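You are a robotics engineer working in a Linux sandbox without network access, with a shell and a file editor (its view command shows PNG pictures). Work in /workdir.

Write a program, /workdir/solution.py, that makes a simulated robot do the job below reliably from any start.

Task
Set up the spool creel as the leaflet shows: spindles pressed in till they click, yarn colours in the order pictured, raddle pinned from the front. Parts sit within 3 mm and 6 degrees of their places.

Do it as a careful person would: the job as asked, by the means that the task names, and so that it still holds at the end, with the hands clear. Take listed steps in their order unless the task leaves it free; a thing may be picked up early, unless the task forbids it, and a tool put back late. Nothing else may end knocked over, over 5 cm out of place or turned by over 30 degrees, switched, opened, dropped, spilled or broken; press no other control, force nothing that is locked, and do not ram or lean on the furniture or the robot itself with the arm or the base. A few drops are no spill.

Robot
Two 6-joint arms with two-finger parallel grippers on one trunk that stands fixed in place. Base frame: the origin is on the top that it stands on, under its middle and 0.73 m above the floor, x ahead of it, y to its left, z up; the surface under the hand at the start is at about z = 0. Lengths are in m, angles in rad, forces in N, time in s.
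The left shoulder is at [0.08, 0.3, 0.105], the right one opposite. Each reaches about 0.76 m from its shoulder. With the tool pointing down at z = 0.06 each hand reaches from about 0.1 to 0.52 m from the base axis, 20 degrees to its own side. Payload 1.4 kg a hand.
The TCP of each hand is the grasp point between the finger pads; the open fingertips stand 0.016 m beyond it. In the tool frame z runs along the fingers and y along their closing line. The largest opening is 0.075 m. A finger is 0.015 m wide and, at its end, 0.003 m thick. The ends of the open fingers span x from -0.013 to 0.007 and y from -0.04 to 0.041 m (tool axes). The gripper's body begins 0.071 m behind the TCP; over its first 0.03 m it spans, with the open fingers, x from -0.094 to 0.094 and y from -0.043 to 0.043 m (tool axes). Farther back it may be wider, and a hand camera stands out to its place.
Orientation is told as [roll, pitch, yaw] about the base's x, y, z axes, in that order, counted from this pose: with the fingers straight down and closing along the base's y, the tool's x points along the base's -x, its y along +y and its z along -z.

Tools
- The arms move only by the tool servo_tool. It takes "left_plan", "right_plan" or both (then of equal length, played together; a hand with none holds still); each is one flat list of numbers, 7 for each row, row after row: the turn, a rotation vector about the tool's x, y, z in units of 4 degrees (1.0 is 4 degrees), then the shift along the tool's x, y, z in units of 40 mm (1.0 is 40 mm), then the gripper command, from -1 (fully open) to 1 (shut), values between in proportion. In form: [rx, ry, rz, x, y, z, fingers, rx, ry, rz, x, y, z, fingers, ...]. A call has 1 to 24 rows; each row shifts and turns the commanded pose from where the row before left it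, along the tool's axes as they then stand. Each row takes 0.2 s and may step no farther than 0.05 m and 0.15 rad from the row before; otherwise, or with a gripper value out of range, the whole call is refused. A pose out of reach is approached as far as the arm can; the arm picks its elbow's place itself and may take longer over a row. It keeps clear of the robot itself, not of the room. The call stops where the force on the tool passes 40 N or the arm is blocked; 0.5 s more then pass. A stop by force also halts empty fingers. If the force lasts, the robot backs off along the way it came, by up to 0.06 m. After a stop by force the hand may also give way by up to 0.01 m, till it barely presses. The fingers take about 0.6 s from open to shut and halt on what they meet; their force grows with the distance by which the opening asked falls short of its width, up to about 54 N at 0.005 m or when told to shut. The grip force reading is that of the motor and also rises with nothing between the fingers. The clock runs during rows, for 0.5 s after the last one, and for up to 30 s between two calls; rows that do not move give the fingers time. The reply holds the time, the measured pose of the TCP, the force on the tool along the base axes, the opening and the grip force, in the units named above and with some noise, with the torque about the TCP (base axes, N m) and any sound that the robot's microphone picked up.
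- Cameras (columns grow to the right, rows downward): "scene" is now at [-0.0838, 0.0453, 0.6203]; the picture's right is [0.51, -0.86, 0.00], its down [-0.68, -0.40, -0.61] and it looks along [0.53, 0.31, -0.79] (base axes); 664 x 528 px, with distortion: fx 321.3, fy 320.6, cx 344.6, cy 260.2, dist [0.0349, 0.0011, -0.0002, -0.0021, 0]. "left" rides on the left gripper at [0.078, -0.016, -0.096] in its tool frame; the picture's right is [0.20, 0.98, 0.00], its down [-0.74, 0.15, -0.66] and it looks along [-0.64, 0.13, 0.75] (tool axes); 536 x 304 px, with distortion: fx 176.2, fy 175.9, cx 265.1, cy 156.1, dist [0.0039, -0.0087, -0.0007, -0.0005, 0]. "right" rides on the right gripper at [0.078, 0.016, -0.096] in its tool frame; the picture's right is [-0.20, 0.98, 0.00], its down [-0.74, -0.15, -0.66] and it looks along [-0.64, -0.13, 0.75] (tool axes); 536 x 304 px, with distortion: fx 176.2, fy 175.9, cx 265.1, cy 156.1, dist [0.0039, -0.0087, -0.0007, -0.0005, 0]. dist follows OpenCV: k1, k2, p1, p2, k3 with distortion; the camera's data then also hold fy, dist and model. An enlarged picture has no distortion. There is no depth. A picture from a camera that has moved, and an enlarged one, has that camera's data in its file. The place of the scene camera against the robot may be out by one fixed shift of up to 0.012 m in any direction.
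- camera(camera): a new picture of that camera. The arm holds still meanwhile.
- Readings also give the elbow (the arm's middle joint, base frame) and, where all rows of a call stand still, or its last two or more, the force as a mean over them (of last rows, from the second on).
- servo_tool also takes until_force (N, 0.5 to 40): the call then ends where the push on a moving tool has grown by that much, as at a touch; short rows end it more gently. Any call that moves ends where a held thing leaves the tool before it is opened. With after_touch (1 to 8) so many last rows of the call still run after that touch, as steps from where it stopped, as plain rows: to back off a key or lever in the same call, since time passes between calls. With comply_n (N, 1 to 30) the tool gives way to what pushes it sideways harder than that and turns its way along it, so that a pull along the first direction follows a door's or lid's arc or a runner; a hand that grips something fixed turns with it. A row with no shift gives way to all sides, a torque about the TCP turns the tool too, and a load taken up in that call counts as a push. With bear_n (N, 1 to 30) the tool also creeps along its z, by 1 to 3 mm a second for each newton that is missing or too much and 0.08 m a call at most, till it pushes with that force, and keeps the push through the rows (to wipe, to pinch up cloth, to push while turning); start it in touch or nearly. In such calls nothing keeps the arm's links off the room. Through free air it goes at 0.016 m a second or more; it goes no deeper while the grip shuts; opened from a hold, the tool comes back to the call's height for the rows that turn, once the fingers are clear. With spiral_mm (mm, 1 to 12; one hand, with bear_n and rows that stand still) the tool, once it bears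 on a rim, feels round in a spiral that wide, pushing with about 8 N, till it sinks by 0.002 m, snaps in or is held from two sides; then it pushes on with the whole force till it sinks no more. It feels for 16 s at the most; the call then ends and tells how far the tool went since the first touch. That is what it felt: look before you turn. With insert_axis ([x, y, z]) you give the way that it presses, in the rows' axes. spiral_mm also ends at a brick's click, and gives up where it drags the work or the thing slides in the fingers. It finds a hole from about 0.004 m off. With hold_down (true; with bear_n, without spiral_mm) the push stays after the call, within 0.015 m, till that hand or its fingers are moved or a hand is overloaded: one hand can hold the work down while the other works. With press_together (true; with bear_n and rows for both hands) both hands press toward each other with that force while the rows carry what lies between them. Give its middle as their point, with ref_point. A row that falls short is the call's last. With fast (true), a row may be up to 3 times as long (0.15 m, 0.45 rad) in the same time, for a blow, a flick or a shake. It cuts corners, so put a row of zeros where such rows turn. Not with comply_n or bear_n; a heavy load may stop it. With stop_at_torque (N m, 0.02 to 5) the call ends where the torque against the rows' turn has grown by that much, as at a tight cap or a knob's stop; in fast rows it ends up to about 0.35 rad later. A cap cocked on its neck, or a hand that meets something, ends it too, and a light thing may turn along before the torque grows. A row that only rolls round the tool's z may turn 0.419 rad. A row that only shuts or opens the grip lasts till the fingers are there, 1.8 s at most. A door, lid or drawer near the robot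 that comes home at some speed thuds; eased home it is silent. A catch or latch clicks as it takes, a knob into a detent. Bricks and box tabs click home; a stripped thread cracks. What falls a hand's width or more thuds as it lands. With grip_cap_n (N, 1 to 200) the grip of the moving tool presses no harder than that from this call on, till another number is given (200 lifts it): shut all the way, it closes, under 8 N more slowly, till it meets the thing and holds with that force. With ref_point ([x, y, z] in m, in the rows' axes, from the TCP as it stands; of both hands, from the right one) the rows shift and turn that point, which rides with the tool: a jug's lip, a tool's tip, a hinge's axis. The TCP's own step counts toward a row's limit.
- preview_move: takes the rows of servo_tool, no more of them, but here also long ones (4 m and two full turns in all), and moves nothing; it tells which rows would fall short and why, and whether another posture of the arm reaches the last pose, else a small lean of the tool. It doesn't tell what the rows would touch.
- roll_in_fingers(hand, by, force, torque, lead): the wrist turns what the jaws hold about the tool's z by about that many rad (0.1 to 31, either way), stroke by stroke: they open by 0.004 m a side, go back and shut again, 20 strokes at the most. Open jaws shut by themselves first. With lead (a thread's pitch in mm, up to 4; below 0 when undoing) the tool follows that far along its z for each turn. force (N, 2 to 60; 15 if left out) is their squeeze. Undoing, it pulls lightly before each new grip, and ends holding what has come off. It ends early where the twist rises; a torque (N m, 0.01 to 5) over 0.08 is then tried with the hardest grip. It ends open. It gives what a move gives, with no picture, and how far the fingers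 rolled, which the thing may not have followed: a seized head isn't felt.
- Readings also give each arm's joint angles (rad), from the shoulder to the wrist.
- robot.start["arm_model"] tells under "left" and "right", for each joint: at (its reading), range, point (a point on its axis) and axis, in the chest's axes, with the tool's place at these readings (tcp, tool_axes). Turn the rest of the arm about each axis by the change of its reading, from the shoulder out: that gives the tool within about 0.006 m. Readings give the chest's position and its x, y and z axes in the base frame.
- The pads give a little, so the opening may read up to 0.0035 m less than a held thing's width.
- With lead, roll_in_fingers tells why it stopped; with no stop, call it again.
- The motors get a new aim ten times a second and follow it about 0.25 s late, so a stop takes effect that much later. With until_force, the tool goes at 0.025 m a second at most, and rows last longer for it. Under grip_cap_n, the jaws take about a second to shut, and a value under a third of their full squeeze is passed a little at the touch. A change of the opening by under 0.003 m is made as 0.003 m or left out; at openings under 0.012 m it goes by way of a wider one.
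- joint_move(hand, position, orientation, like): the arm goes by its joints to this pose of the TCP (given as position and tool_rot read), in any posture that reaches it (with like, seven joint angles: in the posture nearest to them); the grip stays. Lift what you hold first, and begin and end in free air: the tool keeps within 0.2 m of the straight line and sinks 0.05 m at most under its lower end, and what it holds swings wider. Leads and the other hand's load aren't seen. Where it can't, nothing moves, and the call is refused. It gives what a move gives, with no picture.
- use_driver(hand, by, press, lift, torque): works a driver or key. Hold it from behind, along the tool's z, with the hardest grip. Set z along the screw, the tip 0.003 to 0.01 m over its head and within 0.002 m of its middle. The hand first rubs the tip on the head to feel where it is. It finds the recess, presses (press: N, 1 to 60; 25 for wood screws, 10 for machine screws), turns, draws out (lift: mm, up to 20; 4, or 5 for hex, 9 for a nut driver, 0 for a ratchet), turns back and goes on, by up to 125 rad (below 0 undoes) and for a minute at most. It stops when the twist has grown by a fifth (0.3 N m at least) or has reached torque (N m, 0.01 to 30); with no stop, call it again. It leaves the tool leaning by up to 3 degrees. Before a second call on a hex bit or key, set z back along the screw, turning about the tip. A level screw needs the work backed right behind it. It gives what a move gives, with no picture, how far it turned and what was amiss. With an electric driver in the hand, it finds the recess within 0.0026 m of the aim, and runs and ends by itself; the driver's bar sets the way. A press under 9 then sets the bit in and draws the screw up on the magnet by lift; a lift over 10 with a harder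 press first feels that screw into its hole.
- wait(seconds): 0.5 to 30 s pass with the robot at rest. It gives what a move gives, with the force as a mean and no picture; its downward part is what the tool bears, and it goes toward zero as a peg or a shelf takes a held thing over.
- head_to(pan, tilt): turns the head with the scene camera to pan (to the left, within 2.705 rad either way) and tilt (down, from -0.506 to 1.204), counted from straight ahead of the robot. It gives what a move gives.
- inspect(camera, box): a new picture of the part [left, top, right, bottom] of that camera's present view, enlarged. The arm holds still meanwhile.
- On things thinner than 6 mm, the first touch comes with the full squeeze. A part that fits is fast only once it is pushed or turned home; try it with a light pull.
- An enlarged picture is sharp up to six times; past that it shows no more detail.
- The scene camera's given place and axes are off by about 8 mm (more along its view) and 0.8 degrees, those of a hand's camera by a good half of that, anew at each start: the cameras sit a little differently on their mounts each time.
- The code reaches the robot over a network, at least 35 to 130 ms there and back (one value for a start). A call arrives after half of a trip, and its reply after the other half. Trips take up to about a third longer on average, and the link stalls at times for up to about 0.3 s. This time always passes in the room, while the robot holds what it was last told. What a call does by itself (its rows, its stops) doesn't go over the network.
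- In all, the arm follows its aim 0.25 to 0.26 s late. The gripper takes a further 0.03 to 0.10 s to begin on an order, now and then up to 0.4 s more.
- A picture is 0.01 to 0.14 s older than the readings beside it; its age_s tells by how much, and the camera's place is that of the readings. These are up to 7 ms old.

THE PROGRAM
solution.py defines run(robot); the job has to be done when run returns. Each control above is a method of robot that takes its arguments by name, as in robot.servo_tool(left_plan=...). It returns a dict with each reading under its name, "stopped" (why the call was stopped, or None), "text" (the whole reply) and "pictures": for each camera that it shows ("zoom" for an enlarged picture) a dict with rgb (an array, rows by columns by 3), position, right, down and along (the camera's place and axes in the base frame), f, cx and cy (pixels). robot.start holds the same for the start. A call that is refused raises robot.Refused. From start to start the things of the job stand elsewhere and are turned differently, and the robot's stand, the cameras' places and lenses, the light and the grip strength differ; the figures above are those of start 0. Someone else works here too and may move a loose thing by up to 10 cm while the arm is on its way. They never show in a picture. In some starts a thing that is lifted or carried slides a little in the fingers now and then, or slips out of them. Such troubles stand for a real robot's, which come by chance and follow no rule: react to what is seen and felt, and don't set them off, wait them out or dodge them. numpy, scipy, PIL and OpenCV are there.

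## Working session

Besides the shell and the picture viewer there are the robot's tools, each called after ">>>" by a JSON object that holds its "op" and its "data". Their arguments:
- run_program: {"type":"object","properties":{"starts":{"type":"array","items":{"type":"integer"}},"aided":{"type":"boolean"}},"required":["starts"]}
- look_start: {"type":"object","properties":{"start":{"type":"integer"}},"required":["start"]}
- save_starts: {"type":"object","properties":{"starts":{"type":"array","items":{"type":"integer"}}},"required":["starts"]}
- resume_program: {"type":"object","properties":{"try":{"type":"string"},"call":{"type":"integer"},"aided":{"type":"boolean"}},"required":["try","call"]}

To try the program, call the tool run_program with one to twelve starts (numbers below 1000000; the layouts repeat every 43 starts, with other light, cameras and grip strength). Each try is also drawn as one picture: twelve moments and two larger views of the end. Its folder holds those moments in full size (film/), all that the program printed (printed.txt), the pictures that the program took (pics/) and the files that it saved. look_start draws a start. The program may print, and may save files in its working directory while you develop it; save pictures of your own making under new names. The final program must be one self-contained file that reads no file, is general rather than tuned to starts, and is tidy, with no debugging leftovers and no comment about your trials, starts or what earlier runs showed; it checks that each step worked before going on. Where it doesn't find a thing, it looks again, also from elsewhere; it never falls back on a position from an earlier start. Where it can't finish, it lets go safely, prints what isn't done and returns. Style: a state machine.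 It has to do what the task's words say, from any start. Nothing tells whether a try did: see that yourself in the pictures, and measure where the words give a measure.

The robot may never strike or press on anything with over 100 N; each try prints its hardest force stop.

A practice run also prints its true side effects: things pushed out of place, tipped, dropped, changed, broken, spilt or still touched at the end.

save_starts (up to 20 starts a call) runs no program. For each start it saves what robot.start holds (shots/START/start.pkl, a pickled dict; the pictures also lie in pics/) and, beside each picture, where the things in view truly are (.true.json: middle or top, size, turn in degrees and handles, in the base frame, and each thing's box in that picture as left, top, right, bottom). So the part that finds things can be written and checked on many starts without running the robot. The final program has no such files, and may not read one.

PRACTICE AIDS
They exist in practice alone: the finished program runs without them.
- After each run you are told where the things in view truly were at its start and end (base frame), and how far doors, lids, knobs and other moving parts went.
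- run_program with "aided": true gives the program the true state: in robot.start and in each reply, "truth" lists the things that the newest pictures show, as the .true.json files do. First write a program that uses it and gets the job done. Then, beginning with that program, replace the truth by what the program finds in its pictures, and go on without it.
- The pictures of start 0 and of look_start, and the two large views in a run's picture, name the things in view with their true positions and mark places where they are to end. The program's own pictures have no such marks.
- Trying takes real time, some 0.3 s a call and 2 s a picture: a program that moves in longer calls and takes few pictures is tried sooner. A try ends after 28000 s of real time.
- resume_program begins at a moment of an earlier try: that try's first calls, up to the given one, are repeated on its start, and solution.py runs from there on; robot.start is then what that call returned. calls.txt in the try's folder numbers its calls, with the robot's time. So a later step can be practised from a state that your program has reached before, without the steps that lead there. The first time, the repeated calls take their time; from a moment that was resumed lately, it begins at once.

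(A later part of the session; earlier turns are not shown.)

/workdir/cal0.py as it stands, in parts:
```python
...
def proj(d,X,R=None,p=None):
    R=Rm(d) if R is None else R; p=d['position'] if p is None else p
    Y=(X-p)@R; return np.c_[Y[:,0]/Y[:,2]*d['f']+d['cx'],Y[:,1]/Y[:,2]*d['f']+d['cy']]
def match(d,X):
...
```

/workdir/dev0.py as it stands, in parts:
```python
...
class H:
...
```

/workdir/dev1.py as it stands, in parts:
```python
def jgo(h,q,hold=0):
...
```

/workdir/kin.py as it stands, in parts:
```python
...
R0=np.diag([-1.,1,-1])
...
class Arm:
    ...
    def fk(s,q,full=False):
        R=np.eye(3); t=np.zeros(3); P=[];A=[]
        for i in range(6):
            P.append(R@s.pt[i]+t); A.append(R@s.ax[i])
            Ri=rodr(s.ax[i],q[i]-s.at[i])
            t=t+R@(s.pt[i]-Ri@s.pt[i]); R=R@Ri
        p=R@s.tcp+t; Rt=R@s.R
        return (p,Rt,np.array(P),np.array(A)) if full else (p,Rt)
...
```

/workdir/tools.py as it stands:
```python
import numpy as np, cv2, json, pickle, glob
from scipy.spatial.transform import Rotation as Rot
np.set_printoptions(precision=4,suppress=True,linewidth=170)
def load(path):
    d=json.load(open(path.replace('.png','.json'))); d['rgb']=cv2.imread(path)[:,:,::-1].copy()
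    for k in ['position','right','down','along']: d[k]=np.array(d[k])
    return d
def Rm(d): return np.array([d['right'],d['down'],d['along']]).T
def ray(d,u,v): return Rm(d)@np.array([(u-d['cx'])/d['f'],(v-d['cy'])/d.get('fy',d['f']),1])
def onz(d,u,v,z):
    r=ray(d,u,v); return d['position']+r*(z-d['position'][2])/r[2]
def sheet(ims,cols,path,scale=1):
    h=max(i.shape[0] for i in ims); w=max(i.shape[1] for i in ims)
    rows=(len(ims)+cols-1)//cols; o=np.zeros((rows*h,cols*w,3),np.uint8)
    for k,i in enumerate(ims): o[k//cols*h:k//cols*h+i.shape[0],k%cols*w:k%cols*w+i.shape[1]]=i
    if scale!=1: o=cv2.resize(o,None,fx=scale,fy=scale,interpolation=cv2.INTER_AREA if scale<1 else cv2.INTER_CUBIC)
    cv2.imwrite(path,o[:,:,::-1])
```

```bash
cd /workdir; cat > cal2.py <<'EOF'
from cal0 import *
import sys
data=pickle.load(open('cal0.pkl','rb'))
def rot_of(rpy): return Rot.from_euler('xyz',rpy).as_matrix()@R0
def gtorque(arm,q):
    p,R,P,A=arm.fk(q,True)
    cm=[(1,(P[1]+P[2])/2,1.3),(2,(P[2]+P[3])/2,1.0),(3,(P[3]+P[4])/2,0.45),(4,P[5],0.4),(5,p-R[:,2]*0.1,0.7)]
    return np.array([sum(np.cross(c-P[j],[0,0,-9.81*m])@A[j] for k,c,m in cm if k>=j) for j in range(6)])
for s in [15,25,35]:
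  st,bx,by,log=pickle.load(open(f'runs/009_start{s}/log.pkl','rb'))
  arms={k:Arm(st,k) for k in ['left','right']}
  prev={}; last=None
  for side,r,d in log:
      if r is None: continue
      q=np.array(r[side+'_joint angles'])[[0,1,3,4,5,6]]
      if last is not None and last[0]==side: prev[r['t']]=q-last[1]
      last=(side,q)
  obs=[]
  for a,side in enumerate(['left','right']):
    for I,uv,d,r,x in data[(s,side)]:
        if r['t'] not in prev: continue
        q=np.array(r[side+'_joint angles'])[[0,1,3,4,5,6]]; p=np.array(r[side+'_position']); R=rot_of(r[side+'_tool_rot'])
        pf,Rf=arms[side].fk(q)
        obs.append((a,side,I,uv,d,q,p,R,pf,Rf,gtorque(arms[side],q),np.clip(prev[r['t']]/0.01,-1,1)))
  for mode in ['sag dir','sag tsign','sag dir tsign','sag dir tsign gain']:
    N=36
    def cam(x,o):
        a,side,I,uv,d,q,p,R,pf,Rf,tg,sg=o; y=x[a*N:a*N+N]
        pt,Rt=arms[side].fk(q+y[:6]+y[12:18]*tg+y[18:24]*(q-arms[side].at)+y[24:30]*sg+y[30:36]*np.tanh(tg/0.1))
        dR=Rt@Rf.T; pc=pt+dR@(d['position']-pf)+Rt@y[9:12]; Rc=Rt@Rot.from_rotvec(y[6:9]).as_matrix()@Rt.T@dR@Rm(d)
        return Rc,pc
    w=lambda k,v:[v if k in mode else 1e-7]*6
    sig=np.r_[np.tile(np.r_[[0.05]*6,[0.015]*3,[0.006]*3,w('sag',.01),w('gain',.02),w('dir',.01),w('tsign',.01)],2),0.02,0.003,0.003]
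    def f(x):
        out=[]
        for o in obs:
            X=np.c_[B+[0.305,by],np.full(6,0.02)]+x[-3:]
            out.append(((proj(o[4],X[o[2]],*cam(x,o))-o[3])/o[4]['f']).ravel()/0.001)
        return np.r_[np.concatenate(out),x/sig]
    o_=least_squares(f,np.zeros(len(sig)),x_scale=sig,max_nfev=8); x=o_.x
    print(s,mode,'rms mrad %.2f'%(np.sqrt(np.mean(o_.fun[:-len(sig)]**2))),'board',x[-3:]*1000)
    if mode=='sag dir tsign':
      for a in range(2):
        y=x[a*N:a*N+N]; print('   off deg',np.degrees(y[:6]).round(2),'mount',np.degrees(y[6:9]).round(2),(y[9:12]*1000).round(1),'sag',(y[12:18]*1000).round(1),'\n      dir',(y[24:30]*1000).round(1),'tsign',(y[30:]*1000).round(1))
EOF
python3 cal2.py
```

```text
15 sag dir rms mrad 3.01 board [ 0.9144 -1.2326  1.7641]
15 sag tsign rms mrad 3.89 board [-0.2416 -0.5251  0.764 ]
15 sag dir tsign rms mrad 2.94 board [ 0.8138 -0.8417  1.6091]
   off deg [ 0.01 -0.85  0.61 -0.57 -0.97  0.38] mount [-0.44  0.    0.16] [ 7.8 -0.2 -4.3] sag [-0.   1.9  1.5  0.2 -8.8  0.6] 
      dir [-1.2 -1.3 -0.3 -0.2 -1.8  0.3] tsign [ 0.  -0.6  0.4  1.2  6.7  0.5]
   off deg [-0.56  1.52 -1.94  3.15  0.27  1.81] mount [-0.5   0.28 -0.77] [ 0.3 -1.5 -2.2] sag [ 0.  -0.6  4.9 -6.8 22.8 16.4] 
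      dir [-2.3 -0.8 -0.5  0.1 -1.3  1.5] tsign [-0.   1.1 -1.4  3.3 -3.9  4.5]
15 sag dir tsign gain rms mrad 1.83 board [-3.5009  2.4882  2.2809]
25 sag dir rms mrad 1.77 board [ 1.2783 -5.7335  3.8686]
25 sag tsign rms mrad 2.93 board [ 0.5094 -5.5981  5.7677]
25 sag dir tsign rms mrad 1.71 board [ 1.2153 -5.1538  3.3223]
   off deg [-1.    0.12 -2.96  1.99 -2.23  3.45] mount [-0.64  0.44  0.07] [-7.2  2.1 -2.8] sag [ -0.    1.1   7.8   3.1 -16.    0.4] 
      dir [-3.  -0.2  0.  -0.5 -2.4 -0.9] tsign [-0.   0.1 -2.1  0.3  4.8  2.7]
   off deg [ 0.99 -0.02  2.64 -0.9   1.15 -3.81] mount [-0.03 -0.49 -1.23] [ 0.2 -0.9  4.9] sag [  0.    0.4  -6.    2.1  22.7 -16.3] 
      dir [-1.9 -1.1 -0.5 -0.1 -1.9 -1.6] tsign [-0.  -0.   1.8  2.3 -0.9  4.9]
25 sag dir tsign gain rms mrad 1.34 board [ 0.5906 -6.6935  0.7858]
35 sag dir rms mrad 3.45 board [-0.9932 -4.1224  1.3123]
35 sag tsign rms mrad 4.63 board [-3.5826 -0.35    5.3155]
35 sag dir tsign rms mrad 3.38 board [-1.1983 -4.203   1.4287]
   off deg [-1.27  2.16 -4.74  4.25 -2.29  0.78] mount [-0.02  0.14  1.32] [ 5.2  3.5 -3.4] sag [-0.  -0.7  9.1  8.8 15.5  0.3] 
      dir [-3.4 -0.1 -0.1 -0.2 -2.6 -1.8] tsign [ 0.   1.5 -3.3 -4.4 -0.5  3.8]
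   off deg [-0.21 -3.86 12.4  -1.93 -3.3   0.04] mount [ 1.59 -0.27  0.07] [ 2.   4.8 -2.1] sag [  0.    4.5 -25.8  27.8 -12.  -18.6] 
      dir [ 1.9 -1.7 -0.6 -0.1 -1.4 -2. ] tsign [ -0.   -2.7   8.7 -43.3   6.9   2. ]
35 sag dir tsign gain rms mrad 2.33 board [-0.1238 -7.7238  0.0368]
```

```bash
mkdir -p /workdir/src; cd /workdir; cat > src/a_geom.py <<'EOF'
import itertools

import cv2
import numpy as np
from scipy.spatial.transform import Rotation

EX, EY, EZ = np.eye(3)
DEG = np.pi / 180


# ----------------------------------------------------------------------------------------------
# Poses (4 x 4 matrices) and shapes
# ----------------------------------------------------------------------------------------------

def turn(vector):
    """Rotation matrix of a rotation vector."""
    return cv2.Rodrigues(np.array(vector, float))[0]


def turn_vector(matrix):
    return Rotation.from_matrix(matrix).as_rotvec()


def pose(position=(0, 0, 0), rotation=None):
    out = np.eye(4)
    out[:3, 3] = position
    if rotation is not None:
        out[:3, :3] = rotation
    return out


def flat_pose(x, y, yaw=0.0, z=0.0):
    return pose((x, y, z), turn(EZ * yaw))


def inverse(a):
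    return pose(-a[:3, :3].T @ a[:3, 3], a[:3, :3].T)


def apply(a, points):
    return np.asarray(points, float) @ a[:3, :3].T + a[:3, 3]


def nudged(a, step):
    """Pose a, shifted by step[:3] and turned about its origin by step[3:], in the outer axes."""
    return pose(a[:3, 3] + step[:3], turn(step[3:]) @ a[:3, :3])


def gap(a, b):
    """The step that nudges pose a onto pose b."""
    return np.r_[b[:3, 3] - a[:3, 3], turn_vector(b[:3, :3] @ a[:3, :3].T)]


def shifted(a, shift):
    return pose(a[:3, 3] + shift, a[:3, :3])


def norm(v, axis=None):
    return np.linalg.norm(v, axis=axis)


def unit(v):
    return v / np.maximum(np.linalg.norm(v, axis=-1, keepdims=True), 1e-12)


def angle_between(a, b):
    return float(np.arccos(np.clip(unit(a) @ unit(b), -1, 1)))


def yaw_of(a):
    return float(np.arctan2(a[1, 0], a[0, 0]))


def wrapped(angle, period=2 * np.pi):
    return (angle + period / 2) % period - period / 2


class Shape:
    """Boxes and rods along a thing's own axes, and the edges that a camera can see on it."""

    def __init__(self, spacing=0.002):
        self.spacing = spacing
        self.boxes, self.rods, self.barrels = [], [], []
        self.points, self.tangents = np.zeros((0, 3)), np.zeros((0, 3))
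        self.facing = np.zeros((0, 3))

    def _edge(self, points, tangents, facing=(0, 0, 0)):
        self.points = np.vstack([self.points, points])
        self.tangents = np.vstack([self.tangents, np.broadcast_to(tangents, points.shape)])
        self.facing = np.vstack([self.facing, np.broadcast_to(facing, points.shape)])
        return self

    def line(self, a, b, facing=(0, 0, 0)):
        a, b = np.array(a, float), np.array(b, float)
        count = int(np.clip(norm(b - a) / self.spacing, 2, 60))
        return self._edge(a + np.outer((np.arange(count) + 0.5) / count, b - a), unit(b - a), facing)

    def loop(self, corners, facing=(0, 0, 0)):
        for a, b in zip(corners, np.roll(corners, -1, 0)):
            self.line(a, b, facing)
        return self

    def ring(self, centre, axis, radius, facing=0):
        count = int(np.clip(2 * np.pi * radius / self.spacing, 16, 48))
        angles = np.arange(count)[:, None] * 2 * np.pi / count
        u, v = np.eye(3)[(axis + 1) % 3], np.eye(3)[(axis + 2) % 3]
        return self._edge(centre + radius * (np.cos(angles) * u + np.sin(angles) * v),
                          np.cos(angles) * v - np.sin(angles) * u, facing * np.eye(3)[axis])

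    def prism(self, outline, axis, low, high):
        """Edges of a flat outline, drawn out along an axis."""
        ends = [np.insert(np.array(outline, float), axis, level, 1) for level in (low, high)]
        for a, b in zip(*ends):
            self.line(a, b)
        return self.loop(ends[0]).loop(ends[1])

    def box(self, low, high, edges=True):
        low, high = np.array(low, float), np.array(high, float)
        self.boxes.append(((low + high) / 2, (high - low) / 2))
        if edges:
            self.prism([low[:2], (high[0], low[1]), high[:2], (low[0], high[1])], 2, low[2], high[2])
        return self

    def rod(self, at, axis, low, high, radius, rims=(True, True), edges=True):
        a, b = (np.insert(np.array(at, float), axis, level) for level in (low, high))
        self.rods.append(((a + b) / 2, axis, radius, (high - low) / 2))
        if edges:
            self.barrels.append((a, b, radius))
            for end, rim in zip((a, b), rims):
                if rim:
                    self.ring(end, axis, radius)
        return self

    def edges_from(self, eye):
        """Points and tangents of the edges, with the rods' outlines as seen from the eye."""
        front = ((eye - self.points) * self.facing).sum(1) >= 0
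        points, tangents = [self.points[front]], [self.tangents[front]]
        for a, b, radius in self.barrels:
            along = unit(b - a)
            across = eye - a - along * (along @ (eye - a))
            if norm(across) > 1.2 * radius:
                cosine = radius / norm(across)
                count = int(np.clip(norm(b - a) / self.spacing, 3, 40))
                spine = a + np.outer((np.arange(count) + 0.5) / count, b - a)
                for sign in (1, -1):
                    side = sign * np.sqrt(1 - cosine ** 2) * np.cross(along, unit(across))
                    points.append(spine + radius * (cosine * unit(across) + side))
                    tangents.append(np.tile(along, (count, 1)))
        return np.vstack(points), np.vstack(tangents)

    def first_hit(self, eye, points, grow=0.0):
        """How far along each line from the eye to a point the shape begins (1: at the point)."""
        way = points - eye
        way = np.where(np.abs(way) < 1e-9, 1e-9, way)
        best = np.full(len(points), np.inf)
        for centre, half in self.boxes:
            a, b = (centre - half - grow - eye) / way, (centre + half + grow - eye) / way
            near, far = np.minimum(a, b).max(1), np.maximum(a, b).min(1)
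            best = np.where((near < far) & (far > 0), np.minimum(best, near), best)
        for centre, axis, radius, half in self.rods:
            flat = [i for i in range(3) if i != axis]
            start, d = (eye - centre)[flat], way[:, flat]
            square, middle = (d * d).sum(1), -(d @ start)
            root = middle ** 2 - square * (start @ start - (radius + grow) ** 2)
            reach = np.sqrt(np.maximum(root, 0))
            a, b = ((centre[axis] + s * (half + grow) - eye[axis]) / way[:, axis] for s in (-1, 1))
            near = np.maximum((middle - reach) / square, np.minimum(a, b))
            far = np.minimum((middle + reach) / square, np.maximum(a, b))
            best = np.where((root > 0) & (near < far) & (far > 0), np.minimum(best, near), best)
        return best

    def distance(self, points):
        """Signed distance of points from the shape."""
        best = np.full(len(points), np.inf)
        beyond = [np.abs(points - centre) - half for centre, half in self.boxes]
        for centre, axis, radius, half in self.rods:
            d = points - centre
            beyond.append(np.c_[norm(np.delete(d, axis, 1), 1) - radius, np.abs(d[:, axis]) - half])
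        for d in beyond:
            best = np.minimum(best, norm(np.maximum(d, 0), 1) + np.minimum(d.max(1), 0))
        return best

    def corners(self):
        """Corners of the box round the whole shape."""
        halves = self.boxes + [(c, np.insert([r, r], axis, h)) for c, axis, r, h in self.rods]
        low = np.min([c - h for c, h in halves], 0)
        high = np.max([c + h for c, h in halves], 0)
        return np.array(list(itertools.product(*zip(low, high))))
EOF
cat > src/c_vision.py <<'EOF'


# ----------------------------------------------------------------------------------------------
# Pictures, and fitting the edges of known shapes to them
# ----------------------------------------------------------------------------------------------

def camera_pose(picture):
    axes = np.array([picture["right"], picture["down"], picture["along"]], float).T
    return pose(picture["position"], Rotation.from_matrix(axes).as_matrix())


class View:
    """A picture without distortion. told is the camera's pose as read, eye the best known one."""

    def __init__(self, picture):
        self.rgb = np.ascontiguousarray(picture["rgb"])
        self.f, self.centre = picture["f"], np.array([picture["cx"], picture["cy"]])
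        self.size = np.array(self.rgb.shape[1::-1])
        self.told = self.eye = camera_pose(picture)
        self.smooth = cv2.GaussianBlur(self.rgb.astype(np.float32), (0, 0), 0.7)

    def pixels(self, local):
        return local[..., :2] / np.maximum(local[..., 2:], 1e-3) * self.f + self.centre

    def project(self, points):
        return self.pixels(apply(inverse(self.eye), points))

    def inside(self, pixels, border=3):
        return ((pixels > border) & (pixels < self.size - 1 - border)).all(-1)

    def rays(self, pixels):
        flat = (np.asarray(pixels, float) - self.centre) / self.f
        return np.concatenate([flat, np.ones_like(flat[..., :1])], -1) @ self.eye[:3, :3].T

    def on_level(self, pixels, z):
        rays = self.rays(pixels)
        return self.eye[:3, 3] + rays * (z - self.eye[2, 3]) / np.minimum(rays[..., 2:], -1e-3)

    def sample(self, pixels, image=None):
        """Values of the image at an array of pixels of any shape."""
        image = self.smooth if image is None else image
        flat = pixels.reshape(-1, 2).astype(np.float32)
        grid = np.pad(flat, ((0, 512 - len(flat) % 512), (0, 0))).reshape(-1, 512, 2)
        values = cv2.remap(image, grid, None, cv2.INTER_LINEAR, borderMode=cv2.BORDER_REPLICATE)
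        return values.reshape(-1, *image.shape[2:])[:len(flat)].reshape(pixels.shape[:-1] + image.shape[2:])


def visible_edges(view, shape, placed, hiders=(), most=260):
    """Edge points and tangents that show in the view. Poses are given in the camera's frame."""
    eye = inverse(placed)[:3, 3]
    points, tangents = shape.edges_from(eye)
    local = apply(placed, points)
    keep = (local[:, 2] > 0.02) & view.inside(view.pixels(local))
    keep &= norm(np.cross(tangents, unit(points - eye)), 1) > 0.15
    points, tangents, local = points[keep], tangents[keep], local[keep]
    keep = shape.first_hit(eye, points, -0.0002) > 1 - 0.0008 / norm(local, 1)
    for other, other_placed, grow in hiders:
        back = inverse(other_placed)
        keep &= other.first_hit(back[:3, 3], apply(back, local), grow) > 1
    chosen = np.flatnonzero(keep)
    if len(chosen) > most:
        chosen = chosen[np.linspace(0, len(chosen) - 1, most).astype(int)]
    return points[chosen], tangents[chosen]


def edge_normals(view, placed, points, tangents):
    pixels = view.pixels(apply(placed, points))
    along = unit(view.pixels(apply(placed, points + 1e-4 * tangents)) - pixels)
    return pixels, along[:, ::-1] * (1, -1)


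def edge_candidates(view, pixels, normals, reach, count=3):
    """Offsets along the normals of the clearest edges within reach, and how clear each is (0..1)."""
    steps = np.arange(-reach - 2, reach + 3)
    aside = np.array([-1.5, 0, 1.5])[:, None, None, None] * (normals[:, ::-1] * (1, -1))[:, None]
    where = pixels[:, None] + steps[:, None] * normals[:, None]
    colours = view.sample(where + aside).mean(0)
    level = (colours[:, 2:] + colours[:, :-2]).mean(2) / 2 + 50
    slope = norm(colours[:, 2:] - colours[:, :-2], 2) / level
    before, middle, after = slope[:, :-2], slope[:, 1:-1], slope[:, 2:]
    peaks = np.where((middle > before) & (middle >= after) & view.inside(where[:, 2:-2], 1), middle, 0)
    offsets = steps[2:-2] + 0.5 * (before - after) / np.minimum(before - 2 * middle + after, -1e-6)
    order = np.argsort(-peaks, 1)[:, :count]
    clear = np.clip((np.take_along_axis(peaks, order, 1) - 0.03) / 0.12, 0, 1)
    return np.take_along_axis(offsets, order, 1), clear


class Fit:
    """Finds the parameters at which the edges of shapes lie on the edges in pictures.

    scene(x) lists (view, shape, the shape's pose in the camera's frame, hiders) for parameters x,
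    which are expected about zero with the given covariance.
    """

    def __init__(self, scene, covariance, start=None):
        self.scene, self.prior = scene, np.linalg.inv(covariance)
        self.x = np.zeros(len(covariance)) if start is None else np.array(start, float)
        self.covariance, self.information = covariance, np.zeros_like(covariance)
        self.support, self.counts = [], []

    def _measure(self, reach):
        terms = self.scene(self.x)
        moved = [self.scene(self.x + 1e-5 * e) for e in np.eye(len(self.x))]
        found = []
        for k, (view, shape, placed, hiders) in enumerate(terms):
            points, tangents = visible_edges(view, shape, placed, hiders)
            pixels, normals = edge_normals(view, placed, points, tangents)
            slopes = [((view.pixels(apply(m[k][2], points)) - pixels) * normals).sum(1) / 1e-5 for m in moved]
            found.append((np.array(slopes).T, *edge_candidates(view, pixels, normals, reach)))
        self.counts = [len(f[0]) for f in found]
        return [np.vstack(part) for part in zip(*found)]

    def _best_step(self, slopes, offsets, clear, widths, step):
        for width in widths:
            misses = offsets - (slopes @ step)[:, None]
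            weights = clear * np.exp(-0.5 * (misses / width) ** 2)
            weights /= weights.sum(1, keepdims=True) + 0.3
            noise = 4 * max(width, 1.0) ** 2
            information = slopes.T @ (weights.sum(1)[:, None] * slopes) / noise
            pull = slopes.T @ (weights * offsets).sum(1) / noise - self.prior @ self.x
            step = np.linalg.solve(information + self.prior, pull)
        misses = offsets - (slopes @ step)[:, None]
        hits = (clear * np.exp(-0.5 * (misses / 1.2) ** 2)).max(1)
        score = hits.sum() - 0.5 * (self.x + step) @ self.prior @ (self.x + step)
        return score, step, information, hits

    def run(self, reach=12, tries=12):
        """Fits within so many pixels of the start, from several first guesses; returns itself."""
        random = np.random.default_rng(0)
        for stage, now in enumerate((reach, max(4, reach // 3), 3)):
            slopes, offsets, clear = self._measure(int(now))
            if not len(slopes):
                self.support = [0.0] * len(self.counts)
                return self
            zero = np.zeros(len(self.x))
            results = [self._best_step(slopes, offsets, clear, np.geomspace(now / 2, 0.8, 8), zero)]
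            for _ in range(tries if stage == 0 else 0):
                guess = random.multivariate_normal(zero, self.covariance)
                guess *= min(1, 0.5 * now / (np.std(slopes @ guess) + 1e-9))
                results.append(self._best_step(slopes, offsets, clear, np.geomspace(max(now / 4, 1), 0.8, 8), guess))
            self.score, step, self.information, hits = max(results, key=lambda r: r[0])
            self.x = self.x + step
        self.covariance = np.linalg.inv(self.information + self.prior)
        self.support = [float(h.mean()) if len(h) else 0.0 for h in np.split(hits, np.cumsum(self.counts)[:-1])]
        return self
EOF
cat > geo0.py <<'EOF'
exec(open('/workdir/src/a_geom.py').read()); exec(open('/workdir/src/c_vision.py').read())
from tools import sheet, load
import pickle, cal0
from scipy.optimize import least_squares
HOLES=cal0.B+[0.005,0]
def pnp_views(path,sides=('scene','left','right')):
    st,bx,by,log=pickle.load(open(path,'rb'))
    X=np.c_[HOLES,np.full(6,0.02)]; off=np.array([bx-0.005,by,0]); out=[]; eye=None
    for side,r,d in log:
        if side not in sides or 'dist' in d: continue
        v=View(d); v.side=side; v.r=r
        if side=='scene' and eye is not None: v.eye=eye; out.append(v); continue
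        I,uv=cal0.match(d,X+off)
        if len(I)<5: continue
        e0=shifted(v.told,-off)
        o=least_squares(lambda x:(v.pixels(apply(inverse(nudged(e0,x)),X[I]))-uv).ravel(),np.zeros(6))
        if np.abs(o.fun).max()>0.5: continue
        v.eye=nudged(e0,o.x); out.append(v)
        if side=='scene': eye=v.eye
    return out
def draw(view,items,scale=1):
    im=cv2.resize(view.rgb,None,fx=scale,fy=scale,interpolation=cv2.INTER_CUBIC) if scale!=1 else view.rgb.copy()
    for k,(shape,T) in enumerate(items):
        P=inverse(view.eye)@T
        pts,_=visible_edges(view,shape,P,[(s,inverse(view.eye)@t,-0.0005) for j,(s,t) in enumerate(items) if j!=k],2000)
        for u in view.pixels(apply(P,pts)): cv2.circle(im,tuple((((u+.5)*scale-.5)*16).astype(int).tolist()),10,(0,255,255),-1,cv2.LINE_AA,4)
    return im
EOF
python3 - <<'EOF'
exec(open('/workdir/geo0.py').read())
V=pnp_views('/workdir/runs/009_start15/log.pkl')
print(len(V))
S=[v for v in V if v.side=='scene']
print(S[0].eye[:3,3])
k=1/0.9
def P(i,u,v,z): 
    c,r=(i+1)%3,(i+1)//3
    return S[i].on_level([u*k-c*664,v*k-r*528],z)*1000
for n,a in dict(c1=(1,1463,76,.02),c2=(1,1342,329,.02),c3=(2,467,588,.02),c4=(2,423,880,.02),s1a=(1,1421,289,.02),s1b=(1,1437,324,.02),s2a=(2,343,797,.02),s2b=(2,369,837,.02),
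  rackA=(3,741,692,.02),rackB=(3,1108,817,.02),rackB0=(3,1106,835,0),rack2=(3,750,588,.02),holdA=(4,1316,617,.02),holdB=(4,1543,757,.02),holdB0=(4,1533,772,0),holdC=(4,1301,696,.02),holdD=(4,1545,672,.02),hs1=(4,1341,643,.02),hs1b=(4,1370,690,.02),hs2=(4,1483,677,.02),hs2b=(4,1517,726,.02),blkA=(4,1626,669,.04),blkB=(4,1615,716,.04),blk0=(4,1588,752,0),
  leafL=(5,176,1060,0),leafR=(6,1098,1197,0),restA=(5,305,1216,0),restB=(5,345,1221,0),restC=(6,870,1208,0),restD=(6,911,1215,0)).items(): print(n,P(*a).round(1))
EOF
```

```text
37
[-0.3851 -0.076   0.5998]
c1 [ 88.4 169.   20. ]
c2 [-83.5 169.9  20. ]
c3 [  88.3 -170.5   20. ]
c4 [ -84.  -170.2   20. ]
s1a [-50.9 140.8  20. ]
s1b [-68.2 125.8  20. ]
s2a [ -51.3 -128.1   20. ]
s2b [ -68.9 -143.1   20. ]
rackA [  66.  -209.8   20. ]
rackB [  39.9 -385.7   20. ]
rackB0 [  43.6 -394.9    0. ]
rack2 [ 135.5 -208.6   20. ]
holdA [ -45.4 -204.3   20. ]
holdB [ -87.8 -307.2   20. ]
holdB0 [ -86.2 -311.     0. ]
holdC [ -87.4 -201.7   20. ]
holdD [ -45.5 -307.5   20. ]
hs1 [ -55.8 -216.7   20. ]
hs1b [ -76.  -231.5   20. ]
hs2 [ -55.6 -280.4   20. ]
hs2b [ -75.9 -295.9   20. ]
blkA [ -46.1 -333.8   40. ]
blkB [ -70.4 -328.9   40. ]
blk0 [ -69.6 -334.9    0. ]
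leafL [235.3 214.9   0. ]
leafR [ 178.  -201.7    0. ]
restA [132.7  99.7   0. ]
restB [135.2  76.5   0. ]
restC [135.5 -79.8   0. ]
restD [ 136.7 -102.7    0. ]
```

```bash
cd /workdir; cat kin.py dev0.py dev1.py > solution.py; cat >> solution.py <<'EOF'
def run(robot):
    import sys
    T=robot.start['truth']; T=T['things'] if isinstance(T,dict) else T
    sp=[t['centre'] for t in T if t['name']=='spool spindle']; bx=min(s[0] for s in sp)-0.363+0.305; by=max(s[1] for s in sp)+0.23
    A={'left':H(robot,'left'),'right':H(robot,'right')}; log=[]; sys.stdout=open('out.txt','w')
    def zoom(sc,pts,w):
        Rc=np.array([sc['right'],sc['down'],sc['along']]).T
        X=(np.array(pts)-sc['position'])@Rc; u=X[0]/X[2]*sc['f']+sc['cx']; v=X[1]/X[2]*sc['f']+sc['cy']
        u=np.clip(u,w,664-w); v=np.clip(v,.8*w,528-.8*w)
        try: log.append(('scene',None,robot.inspect(camera='scene',box=[int(u-w),int(v-w*.8),int(u+w),int(v+w*.8)])['pictures']['zoom']))
        except robot.Refused as e: print(e)
    for s,h in A.items():
        jgo(h,np.array([0,-0.1,1.6,1.2,1.57,0])); jgo(h,np.array([-1.75,-0.1,1.6,1.2,1.57,0]))
    r=robot.head_to(pan=float(np.arctan2(by-0.05,0.38)),tilt=1.0)
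    sc=robot.camera(camera='scene')['pictures']['scene']; log.append(('scene',r,sc))
    for dx,dy,w in [(0,0,110),(0,0,332),(0.06,-0.33,120),(-0.15,-0.3,130),(0.25,-0.3,110),(0.1,0.33,110),(-0.12,0.33,110),(0,-0.65,130),(0.3,0,110),(0.09,-0.3,55),(-0.06,-0.26,55),(-0.06,-0.38,55),(0.15,0.09,55),(0.15,-0.09,55)]:
        zoom(sc,[bx+dx,by+dy,0.03],w)
    for t in T:
        if t['name']=='forked post': zoom(sc,t['centre'],55)
    jgo(A['left'],np.array([0.7,0.2,1.3,1.2,1.57,0]))
    r=robot.wait(seconds=0.5)
    sc=robot.camera(camera='scene')['pictures']['scene']; log.append(('scene',r,sc))
    for dx,dy,w in [(0.1,0.33,110),(-0.12,0.33,110)]: zoom(sc,[bx+dx,by+dy,0.03],w)
    if by<0.1:
        jgo(A['left'],np.array([-1.75,-0.1,1.6,1.2,1.57,0])); jgo(A['right'],np.array([0.7,0.2,1.3,1.2,1.57,0]))
        r=robot.wait(seconds=0.5)
        sc=robot.camera(camera='scene')['pictures']['scene']; log.append(('scene',r,sc))
        for dx,dy,w in [(0.06,-0.33,120),(-0.15,-0.3,130),(0.25,-0.3,110)]: zoom(sc,[bx+dx,by+dy,0.03],w)
    pickle.dump((robot.start,bx,by,log),open('log.pkl','wb'))
EOF
```

```text
(no output)
```

>>> {"op": "run_program", "data": {"starts": [0,2,5,9,13,36,39,40], "aided": true}}

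```text
start 0: the program ran to its end; ended at 20 s after 28 calls; force stops 0; side effects: none; picture: runs/010_start0/film.png
truly, at the start (base frame, m): blue warp spool middle [0.327, 0.695, 0.034], turned -92.0 degrees; orange warp spool middle [0.136, 0.556, 0.034], turned -98.0 degrees; cream warp spool middle [0.49, 0.687, 0.034], turned -93.0 degrees; green warp spool middle [0.102, 0.663, 0.034], turned 119.0 degrees; yellow warp spool middle [0.268, 0.574, 0.034], turned -91.0 degrees; red warp spool middle [0.506, 0.609, 0.034], turned 124.0 degrees; forked post middle [0.45, -0.089, 0.043], turned 79.0 degrees; forked post middle [0.247, -0.087, 0.043], turned 136.0 degrees; raddle middle [0.458, 0.36, 0.027], turned -90.0 degrees; locking pin middle [0.246, 0.007, 0.028], turned -90.0 degrees; locking pin middle [0.246, -0.047, 0.028], turned -90.0 degrees; spool spindle middle [0.363, 0.13, 0.057], turned -90.0 degrees; spool spindle middle [0.363, 0.06, 0.057], turned -90.0 degrees; spool spindle middle [0.363, -0.01, 0.057], turned -90.0 degrees; spool spindle middle [0.433, 0.13, 0.057], turned -90.0 degrees; spool spindle middle [0.433, 0.06, 0.057], turned -90.0 degrees
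truly, at the end (base frame, m): blue warp spool middle [0.327, 0.695, 0.034], turned -92.0 degrees; orange warp spool middle [0.136, 0.556, 0.034], turned -98.0 degrees; cream warp spool middle [0.49, 0.687, 0.034], turned -93.0 degrees; green warp spool middle [0.102, 0.663, 0.034], turned 119.0 degrees; yellow warp spool middle [0.268, 0.574, 0.034], turned -91.0 degrees; red warp spool middle [0.506, 0.609, 0.034], turned 124.0 degrees; forked post middle [0.45, -0.089, 0.043], turned 79.0 degrees; forked post middle [0.247, -0.087, 0.043], turned 136.0 degrees; raddle middle [0.458, 0.36, 0.027], turned -90.0 degrees; locking pin middle [0.246, 0.007, 0.028], turned -90.0 degrees; locking pin middle [0.246, -0.047, 0.028], turned -90.0 degrees; spool spindle middle [0.363, 0.13, 0.057], turned -90.0 degrees; spool spindle middle [0.363, 0.06, 0.057], turned -90.0 degrees; spool spindle middle [0.363, -0.01, 0.057], turned -90.0 degrees; spool spindle middle [0.433, 0.13, 0.057], turned -90.0 degrees; spool spindle middle [0.433, 0.06, 0.057], turned -90.0 degrees

start 2: the program ran to its end; ended at 19 s after 28 calls; force stops 0; side effects: none; picture: runs/010_start2/film.png
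truly, at the start (base frame, m): blue warp spool middle [0.332, 0.536, 0.034], turned -97.0 degrees; orange warp spool middle [0.123, 0.431, 0.034], turned -171.0 degrees; cream warp spool middle [0.486, 0.511, 0.034], turned -75.0 degrees; green warp spool middle [0.22, 0.622, 0.034], turned -14.0 degrees; yellow warp spool middle [0.337, 0.427, 0.034], turned -102.0 degrees; red warp spool middle [0.405, 0.5, 0.034], turned -107.0 degrees; forked post middle [0.575, -0.084, 0.043], turned 162.0 degrees; forked post middle [0.331, 0.01, 0.015], turned -65.0 degrees; raddle middle [0.458, 0.21, 0.027], turned -90.0 degrees; locking pin middle [0.246, -0.143, 0.028], turned -90.0 degrees; locking pin middle [0.246, -0.197, 0.028], turned -90.0 degrees; spool spindle middle [0.363, -0.02, 0.057], turned -90.0 degrees; spool spindle middle [0.363, -0.09, 0.057], turned -90.0 degrees; spool spindle middle [0.363, -0.16, 0.057], turned -90.0 degrees; spool spindle middle [0.433, -0.02, 0.057], turned -90.0 degrees; spool spindle middle [0.433, -0.09, 0.057], turned -90.0 degrees
truly, at the end (base frame, m): blue warp spool middle [0.332, 0.536, 0.034], turned -97.0 degrees; orange warp spool middle [0.123, 0.431, 0.034], turned -171.0 degrees; cream warp spool middle [0.486, 0.511, 0.034], turned -75.0 degrees; green warp spool middle [0.22, 0.622, 0.034], turned -14.0 degrees; yellow warp spool middle [0.337, 0.427, 0.034], turned -102.0 degrees; red warp spool middle [0.405, 0.5, 0.034], turned -107.0 degrees; forked post middle [0.575, -0.084, 0.043], turned 162.0 degrees; forked post middle [0.331, 0.01, 0.015], turned -65.0 degrees; raddle middle [0.458, 0.21, 0.027], turned -90.0 degrees; locking pin middle [0.246, -0.143, 0.028], turned -90.0 degrees; locking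 pin middle [0.246, -0.197, 0.028], turned -90.0 degrees; spool spindle middle [0.363, -0.02, 0.057], turned -90.0 degrees; spool spindle middle [0.363, -0.09, 0.057], turned -90.0 degrees; spool spindle middle [0.363, -0.16, 0.057], turned -90.0 degrees; spool spindle middle [0.433, -0.02, 0.057], turned -90.0 degrees; spool spindle middle [0.433, -0.09, 0.057], turned -90.0 degrees

start 5: the program ran to its end; ended at 20 s after 28 calls; force stops 0; side effects: none; picture: runs/010_start5/film.png
truly, at the start (base frame, m): blue warp spool middle [0.198, 0.519, 0.034], turned -95.0 degrees; orange warp spool middle [0.079, 0.44, 0.034], turned -78.0 degrees; cream warp spool middle [0.294, 0.532, 0.034], turned -88.0 degrees; green warp spool middle [0.008, 0.616, 0.034], turned -113.0 degrees; yellow warp spool middle [0.18, 0.434, 0.034], turned -75.0 degrees; red warp spool middle [0.28, 0.457, 0.034], turned -138.0 degrees; forked post middle [0.013, 0.162, 0.043], turned -107.0 degrees; forked post middle [0.32, -0.264, 0.043], turned 0.0 degrees; raddle middle [0.358, 0.21, 0.027], turned -90.0 degrees; locking pin middle [0.146, -0.143, 0.028], turned -90.0 degrees; locking pin middle [0.146, -0.197, 0.028], turned -90.0 degrees; spool spindle middle [0.263, -0.02, 0.057], turned -90.0 degrees; spool spindle middle [0.263, -0.09, 0.057], turned -90.0 degrees; spool spindle middle [0.263, -0.16, 0.057], turned -90.0 degrees; spool spindle middle [0.333, -0.02, 0.057], turned -90.0 degrees; spool spindle middle [0.333, -0.09, 0.057], turned -90.0 degrees
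truly, at the end (base frame, m): blue warp spool middle [0.198, 0.519, 0.034], turned -95.0 degrees; orange warp spool middle [0.079, 0.44, 0.034], turned -78.0 degrees; cream warp spool middle [0.294, 0.532, 0.034], turned -88.0 degrees; green warp spool middle [0.008, 0.616, 0.034], turned -113.0 degrees; yellow warp spool middle [0.18, 0.434, 0.034], turned -75.0 degrees; red warp spool middle [0.28, 0.457, 0.034], turned -138.0 degrees; forked post middle [0.013, 0.162, 0.043], turned -107.0 degrees; forked post middle [0.32, -0.264, 0.043], turned 0.0 degrees; raddle middle [0.358, 0.21, 0.027], turned -90.0 degrees; locking pin middle [0.146, -0.143, 0.028], turned -90.0 degrees; locking pin middle [0.146, -0.197, 0.028], turned -90.0 degrees; spool spindle middle [0.263, -0.02, 0.057], turned -90.0 degrees; spool spindle middle [0.263, -0.09, 0.057], turned -90.0 degrees; spool spindle middle [0.263, -0.16, 0.057], turned -90.0 degrees; spool spindle middle [0.333, -0.02, 0.057], turned -90.0 degrees; spool spindle middle [0.333, -0.09, 0.057], turned -90.0 degrees

start 9: the program ran to its end; ended at 36 s after 37 calls; force stops 0; side effects: none; picture: runs/010_start9/film.png
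truly, at the start (base frame, m): blue warp spool middle [0.322, 0.078, 0.034], turned -79.0 degrees; orange warp spool middle [0.103, -0.07, 0.034], turned -110.0 degrees; cream warp spool middle [0.48, 0.005, 0.034], turned -64.0 degrees; green warp spool middle [0.159, 0.05, 0.034], turned -88.0 degrees; yellow warp spool middle [0.329, -0.022, 0.034], turned -85.0 degrees; red warp spool middle [0.396, -0.01, 0.034], turned -91.0 degrees; forked post middle [0.152, -0.169, 0.043], turned -20.0 degrees; forked post middle [0.148, -0.426, 0.043], turned 131.0 degrees; raddle middle [0.431, -0.24, 0.025], turned -94.0 degrees; locking pin middle [0.246, -0.593, 0.028], turned -90.0 degrees; locking pin middle [0.246, -0.647, 0.028], turned -90.0 degrees; spool spindle middle [0.363, -0.47, 0.057], turned -90.0 degrees; spool spindle middle [0.363, -0.54, 0.057], turned -90.0 degrees; spool spindle middle [0.363, -0.61, 0.057], turned -90.0 degrees; spool spindle middle [0.433, -0.47, 0.057], turned -90.0 degrees; spool spindle middle [0.433, -0.54, 0.057], turned -90.0 degrees
truly, at the end (base frame, m): blue warp spool middle [0.322, 0.078, 0.034], turned -79.0 degrees; orange warp spool middle [0.103, -0.07, 0.034], turned -110.0 degrees; cream warp spool middle [0.48, 0.005, 0.034], turned -64.0 degrees; green warp spool middle [0.159, 0.05, 0.034], turned -88.0 degrees; yellow warp spool middle [0.329, -0.022, 0.034], turned -85.0 degrees; red warp spool middle [0.396, -0.01, 0.034], turned -91.0 degrees; forked post middle [0.152, -0.169, 0.043], turned -20.0 degrees; forked post middle [0.148, -0.426, 0.043], turned 131.0 degrees; raddle middle [0.431, -0.24, 0.025], turned -94.0 degrees; locking pin middle [0.246, -0.593, 0.028], turned -90.0 degrees; locking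 pin middle [0.246, -0.647, 0.028], turned -90.0 degrees; spool spindle middle [0.363, -0.61, 0.057], turned -90.0 degrees; purple warp spool middle [0.233, 0.08, 0.034], turned -90.0 degrees; pink warp spool middle [0.323, 0.155, 0.034], turned -90.0 degrees; creel base middle [0.308, -0.24, 0.012], turned -90.0 degrees; spool creel leaflet middle [0.586, -0.293, 0.133], turned -91.0 degrees

start 13: the program ran to its end; ended at 35 s after 37 calls; force stops 0; side effects: none; picture: runs/010_start13/film.png
truly, at the start (base frame, m): blue warp spool middle [0.33, 0.278, 0.034], turned -102.0 degrees; orange warp spool middle [0.115, 0.159, 0.034], turned -90.0 degrees; cream warp spool middle [0.503, 0.288, 0.034], turned -123.0 degrees; green warp spool middle [0.204, 0.386, 0.034], turned 161.0 degrees; yellow warp spool middle [0.186, 0.192, 0.034], turned -99.0 degrees; red warp spool middle [0.361, 0.18, 0.034], turned -102.0 degrees; forked post middle [0.131, -0.208, 0.043], turned 168.0 degrees; forked post middle [0.118, -0.056, 0.043], turned -23.0 degrees; raddle middle [0.497, -0.027, 0.025], turned -87.0 degrees; locking pin middle [0.246, -0.393, 0.028], turned -90.0 degrees; locking pin middle [0.246, -0.447, 0.028], turned -90.0 degrees; spool spindle middle [0.363, -0.27, 0.057], turned -90.0 degrees; spool spindle middle [0.363, -0.34, 0.057], turned -90.0 degrees; spool spindle middle [0.363, -0.41, 0.057], turned -90.0 degrees; spool spindle middle [0.433, -0.27, 0.057], turned -90.0 degrees; spool spindle middle [0.433, -0.34, 0.057], turned -90.0 degrees
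truly, at the end (base frame, m): blue warp spool middle [0.33, 0.278, 0.034], turned -102.0 degrees; orange warp spool middle [0.115, 0.159, 0.034], turned -90.0 degrees; cream warp spool middle [0.503, 0.288, 0.034], turned -123.0 degrees; green warp spool middle [0.204, 0.386, 0.034], turned 161.0 degrees; yellow warp spool middle [0.186, 0.192, 0.034], turned -99.0 degrees; red warp spool middle [0.361, 0.18, 0.034], turned -102.0 degrees; forked post middle [0.131, -0.208, 0.043], turned 168.0 degrees; forked post middle [0.118, -0.056, 0.043], turned -23.0 degrees; raddle middle [0.497, -0.027, 0.025], turned -87.0 degrees; spool spindle middle [0.363, -0.27, 0.057], turned -90.0 degrees; spool spindle middle [0.363, -0.34, 0.057], turned -90.0 degrees; spool spindle middle [0.363, -0.41, 0.057], turned -90.0 degrees; spool spindle middle [0.433, -0.27, 0.057], turned -90.0 degrees; spool spindle middle [0.433, -0.34, 0.057], turned -90.0 degrees; spool spindle middle [0.433, -0.41, 0.057], turned -90.0 degrees; creel base middle [0.308, -0.04, 0.012], turned -90.0 degrees

start 36: the program ran to its end; ended at 22 s after 28 calls; force stops 0; side effects: none; picture: runs/010_start36/film.png
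truly, at the start (base frame, m): blue warp spool middle [0.305, 0.681, 0.034], turned -81.0 degrees; orange warp spool middle [0.138, 0.5, 0.034], turned 71.0 degrees; cream warp spool middle [0.398, 0.685, 0.034], turned -103.0 degrees; green warp spool middle [0.136, 0.639, 0.034], turned -75.0 degrees; yellow warp spool middle [0.275, 0.593, 0.034], turned 94.0 degrees; red warp spool middle [0.385, 0.613, 0.034], turned -101.0 degrees; forked post middle [0.38, -0.092, 0.043], turned -66.0 degrees; forked post middle [0.141, 0.039, 0.012], turned 37.0 degrees; raddle middle [0.458, 0.36, 0.027], turned -90.0 degrees; locking pin middle [0.246, 0.007, 0.028], turned -90.0 degrees; locking pin middle [0.246, -0.047, 0.028], turned -90.0 degrees; spool spindle middle [0.363, 0.13, 0.057], turned -90.0 degrees; spool spindle middle [0.363, 0.06, 0.057], turned -90.0 degrees; spool spindle middle [0.363, -0.01, 0.057], turned -90.0 degrees; spool spindle middle [0.433, 0.13, 0.057], turned -90.0 degrees; spool spindle middle [0.433, 0.06, 0.057], turned -90.0 degrees
truly, at the end (base frame, m): blue warp spool middle [0.305, 0.681, 0.034], turned -81.0 degrees; orange warp spool middle [0.138, 0.5, 0.034], turned 71.0 degrees; cream warp spool middle [0.398, 0.685, 0.034], turned -103.0 degrees; green warp spool middle [0.136, 0.639, 0.034], turned -75.0 degrees; yellow warp spool middle [0.275, 0.593, 0.034], turned 94.0 degrees; red warp spool middle [0.385, 0.613, 0.034], turned -101.0 degrees; forked post middle [0.38, -0.092, 0.043], turned -66.0 degrees; forked post middle [0.141, 0.039, 0.012], turned 37.0 degrees; raddle middle [0.458, 0.36, 0.027], turned -90.0 degrees; locking pin middle [0.246, 0.007, 0.028], turned -90.0 degrees; locking pin middle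 [0.246, -0.047, 0.028], turned -90.0 degrees; spool spindle middle [0.363, 0.13, 0.057], turned -90.0 degrees; spool spindle middle [0.363, 0.06, 0.057], turned -90.0 degrees; spool spindle middle [0.363, -0.01, 0.057], turned -90.0 degrees; spool spindle middle [0.433, 0.13, 0.057], turned -90.0 degrees; spool spindle middle [0.433, 0.06, 0.057], turned -90.0 degrees

start 39: the program ran to its end; ended at 20 s after 28 calls; force stops 0; side effects: none; picture: runs/010_start39/film.png
truly, at the start (base frame, m): blue warp spool middle [0.334, 0.691, 0.034], turned -95.0 degrees; orange warp spool middle [0.103, 0.492, 0.034], turned -64.0 degrees; cream warp spool middle [0.447, 0.682, 0.034], turned 175.0 degrees; green warp spool middle [0.129, 0.719, 0.034], turned -115.0 degrees; yellow warp spool middle [0.245, 0.611, 0.034], turned -108.0 degrees; red warp spool middle [0.478, 0.559, 0.034], turned -104.0 degrees; forked post middle [0.387, -0.107, 0.043], turned -24.0 degrees; forked post middle [0.099, 0.428, 0.043], turned -31.0 degrees; raddle middle [0.483, 0.361, 0.025], turned -88.0 degrees; locking pin middle [0.246, 0.007, 0.028], turned -90.0 degrees; locking pin middle [0.246, -0.047, 0.028], turned -90.0 degrees; spool spindle middle [0.363, 0.13, 0.057], turned -90.0 degrees; spool spindle middle [0.363, 0.06, 0.057], turned -90.0 degrees; spool spindle middle [0.363, -0.01, 0.057], turned -90.0 degrees; spool spindle middle [0.433, 0.13, 0.057], turned -90.0 degrees; spool spindle middle [0.433, 0.06, 0.057], turned -90.0 degrees
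truly, at the end (base frame, m): blue warp spool middle [0.334, 0.691, 0.034], turned -95.0 degrees; orange warp spool middle [0.103, 0.492, 0.034], turned -64.0 degrees; cream warp spool middle [0.447, 0.682, 0.034], turned 175.0 degrees; green warp spool middle [0.129, 0.719, 0.034], turned -115.0 degrees; yellow warp spool middle [0.245, 0.611, 0.034], turned -108.0 degrees; red warp spool middle [0.478, 0.559, 0.034], turned -104.0 degrees; forked post middle [0.387, -0.107, 0.043], turned -24.0 degrees; forked post middle [0.099, 0.428, 0.043], turned -31.0 degrees; raddle middle [0.483, 0.361, 0.025], turned -88.0 degrees; locking pin middle [0.246, 0.007, 0.028], turned -90.0 degrees; locking pin middle [0.246, -0.047, 0.028], turned -90.0 degrees; spool spindle middle [0.363, 0.13, 0.057], turned -90.0 degrees; spool spindle middle [0.363, 0.06, 0.057], turned -90.0 degrees; spool spindle middle [0.363, -0.01, 0.057], turned -90.0 degrees; spool spindle middle [0.433, 0.13, 0.057], turned -90.0 degrees; spool spindle middle [0.433, 0.06, 0.057], turned -90.0 degrees

start 40: the program ran to its end; ended at 22 s after 28 calls; force stops 0; side effects: none; picture: runs/010_start40/film.png
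truly, at the start (base frame, m): blue warp spool middle [0.275, 0.714, 0.034], turned -56.0 degrees; orange warp spool middle [0.105, 0.528, 0.034], turned -106.0 degrees; cream warp spool middle [0.342, 0.785, 0.034], turned -82.0 degrees; green warp spool middle [0.109, 0.778, 0.034], turned -118.0 degrees; yellow warp spool middle [0.287, 0.64, 0.034], turned -175.0 degrees; red warp spool middle [0.355, 0.669, 0.034], turned -73.0 degrees; forked post middle [0.137, -0.074, 0.043], turned 155.0 degrees; forked post middle [0.484, 0.067, 0.043], turned 179.0 degrees; raddle middle [0.408, 0.41, 0.027], turned -90.0 degrees; locking pin middle [0.196, 0.057, 0.028], turned -90.0 degrees; locking pin middle [0.196, 0.003, 0.028], turned -90.0 degrees; spool spindle middle [0.313, 0.18, 0.057], turned -90.0 degrees; spool spindle middle [0.313, 0.11, 0.057], turned -90.0 degrees; spool spindle middle [0.313, 0.04, 0.057], turned -90.0 degrees; spool spindle middle [0.383, 0.18, 0.057], turned -90.0 degrees; spool spindle middle [0.383, 0.11, 0.057], turned -90.0 degrees
truly, at the end (base frame, m): blue warp spool middle [0.275, 0.714, 0.034], turned -56.0 degrees; orange warp spool middle [0.105, 0.528, 0.034], turned -106.0 degrees; cream warp spool middle [0.342, 0.785, 0.034], turned -82.0 degrees; green warp spool middle [0.109, 0.778, 0.034], turned -118.0 degrees; yellow warp spool middle [0.287, 0.64, 0.034], turned -175.0 degrees; red warp spool middle [0.355, 0.669, 0.034], turned -73.0 degrees; forked post middle [0.137, -0.074, 0.043], turned 155.0 degrees; forked post middle [0.484, 0.067, 0.043], turned 179.0 degrees; raddle middle [0.408, 0.41, 0.027], turned -90.0 degrees; locking pin middle [0.196, 0.057, 0.028], turned -90.0 degrees; locking pin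 middle [0.196, 0.003, 0.028], turned -90.0 degrees; spool spindle middle [0.313, 0.18, 0.057], turned -90.0 degrees; spool spindle middle [0.313, 0.11, 0.057], turned -90.0 degrees; spool spindle middle [0.313, 0.04, 0.057], turned -90.0 degrees; spool spindle middle [0.383, 0.18, 0.057], turned -90.0 degrees; spool spindle middle [0.383, 0.11, 0.057], turned -90.0 degrees
```

```bash
cd /workdir; cat runs/010*/out.txt; python3 -c "
from tools import *
ims=[]
for s in [0,5,9,13,39,40]:
    st,bx,by,log=pickle.load(open(f'runs/010_start{s}/log.pkl','rb'))
    ims.append(log[0][2]['rgb'])
sheet(ims,3,'view/a.png',1)
"
```

```text
-3 is not a number from 0 to 528
-3 is not a number from 0 to 528
-3 is not a number from 0 to 528
-3 is not a number from 0 to 528
-3 is not a number from 0 to 528
-3 is not a number from 0 to 528
-3 is not a number from 0 to 528
-3 is not a number from 0 to 528
```

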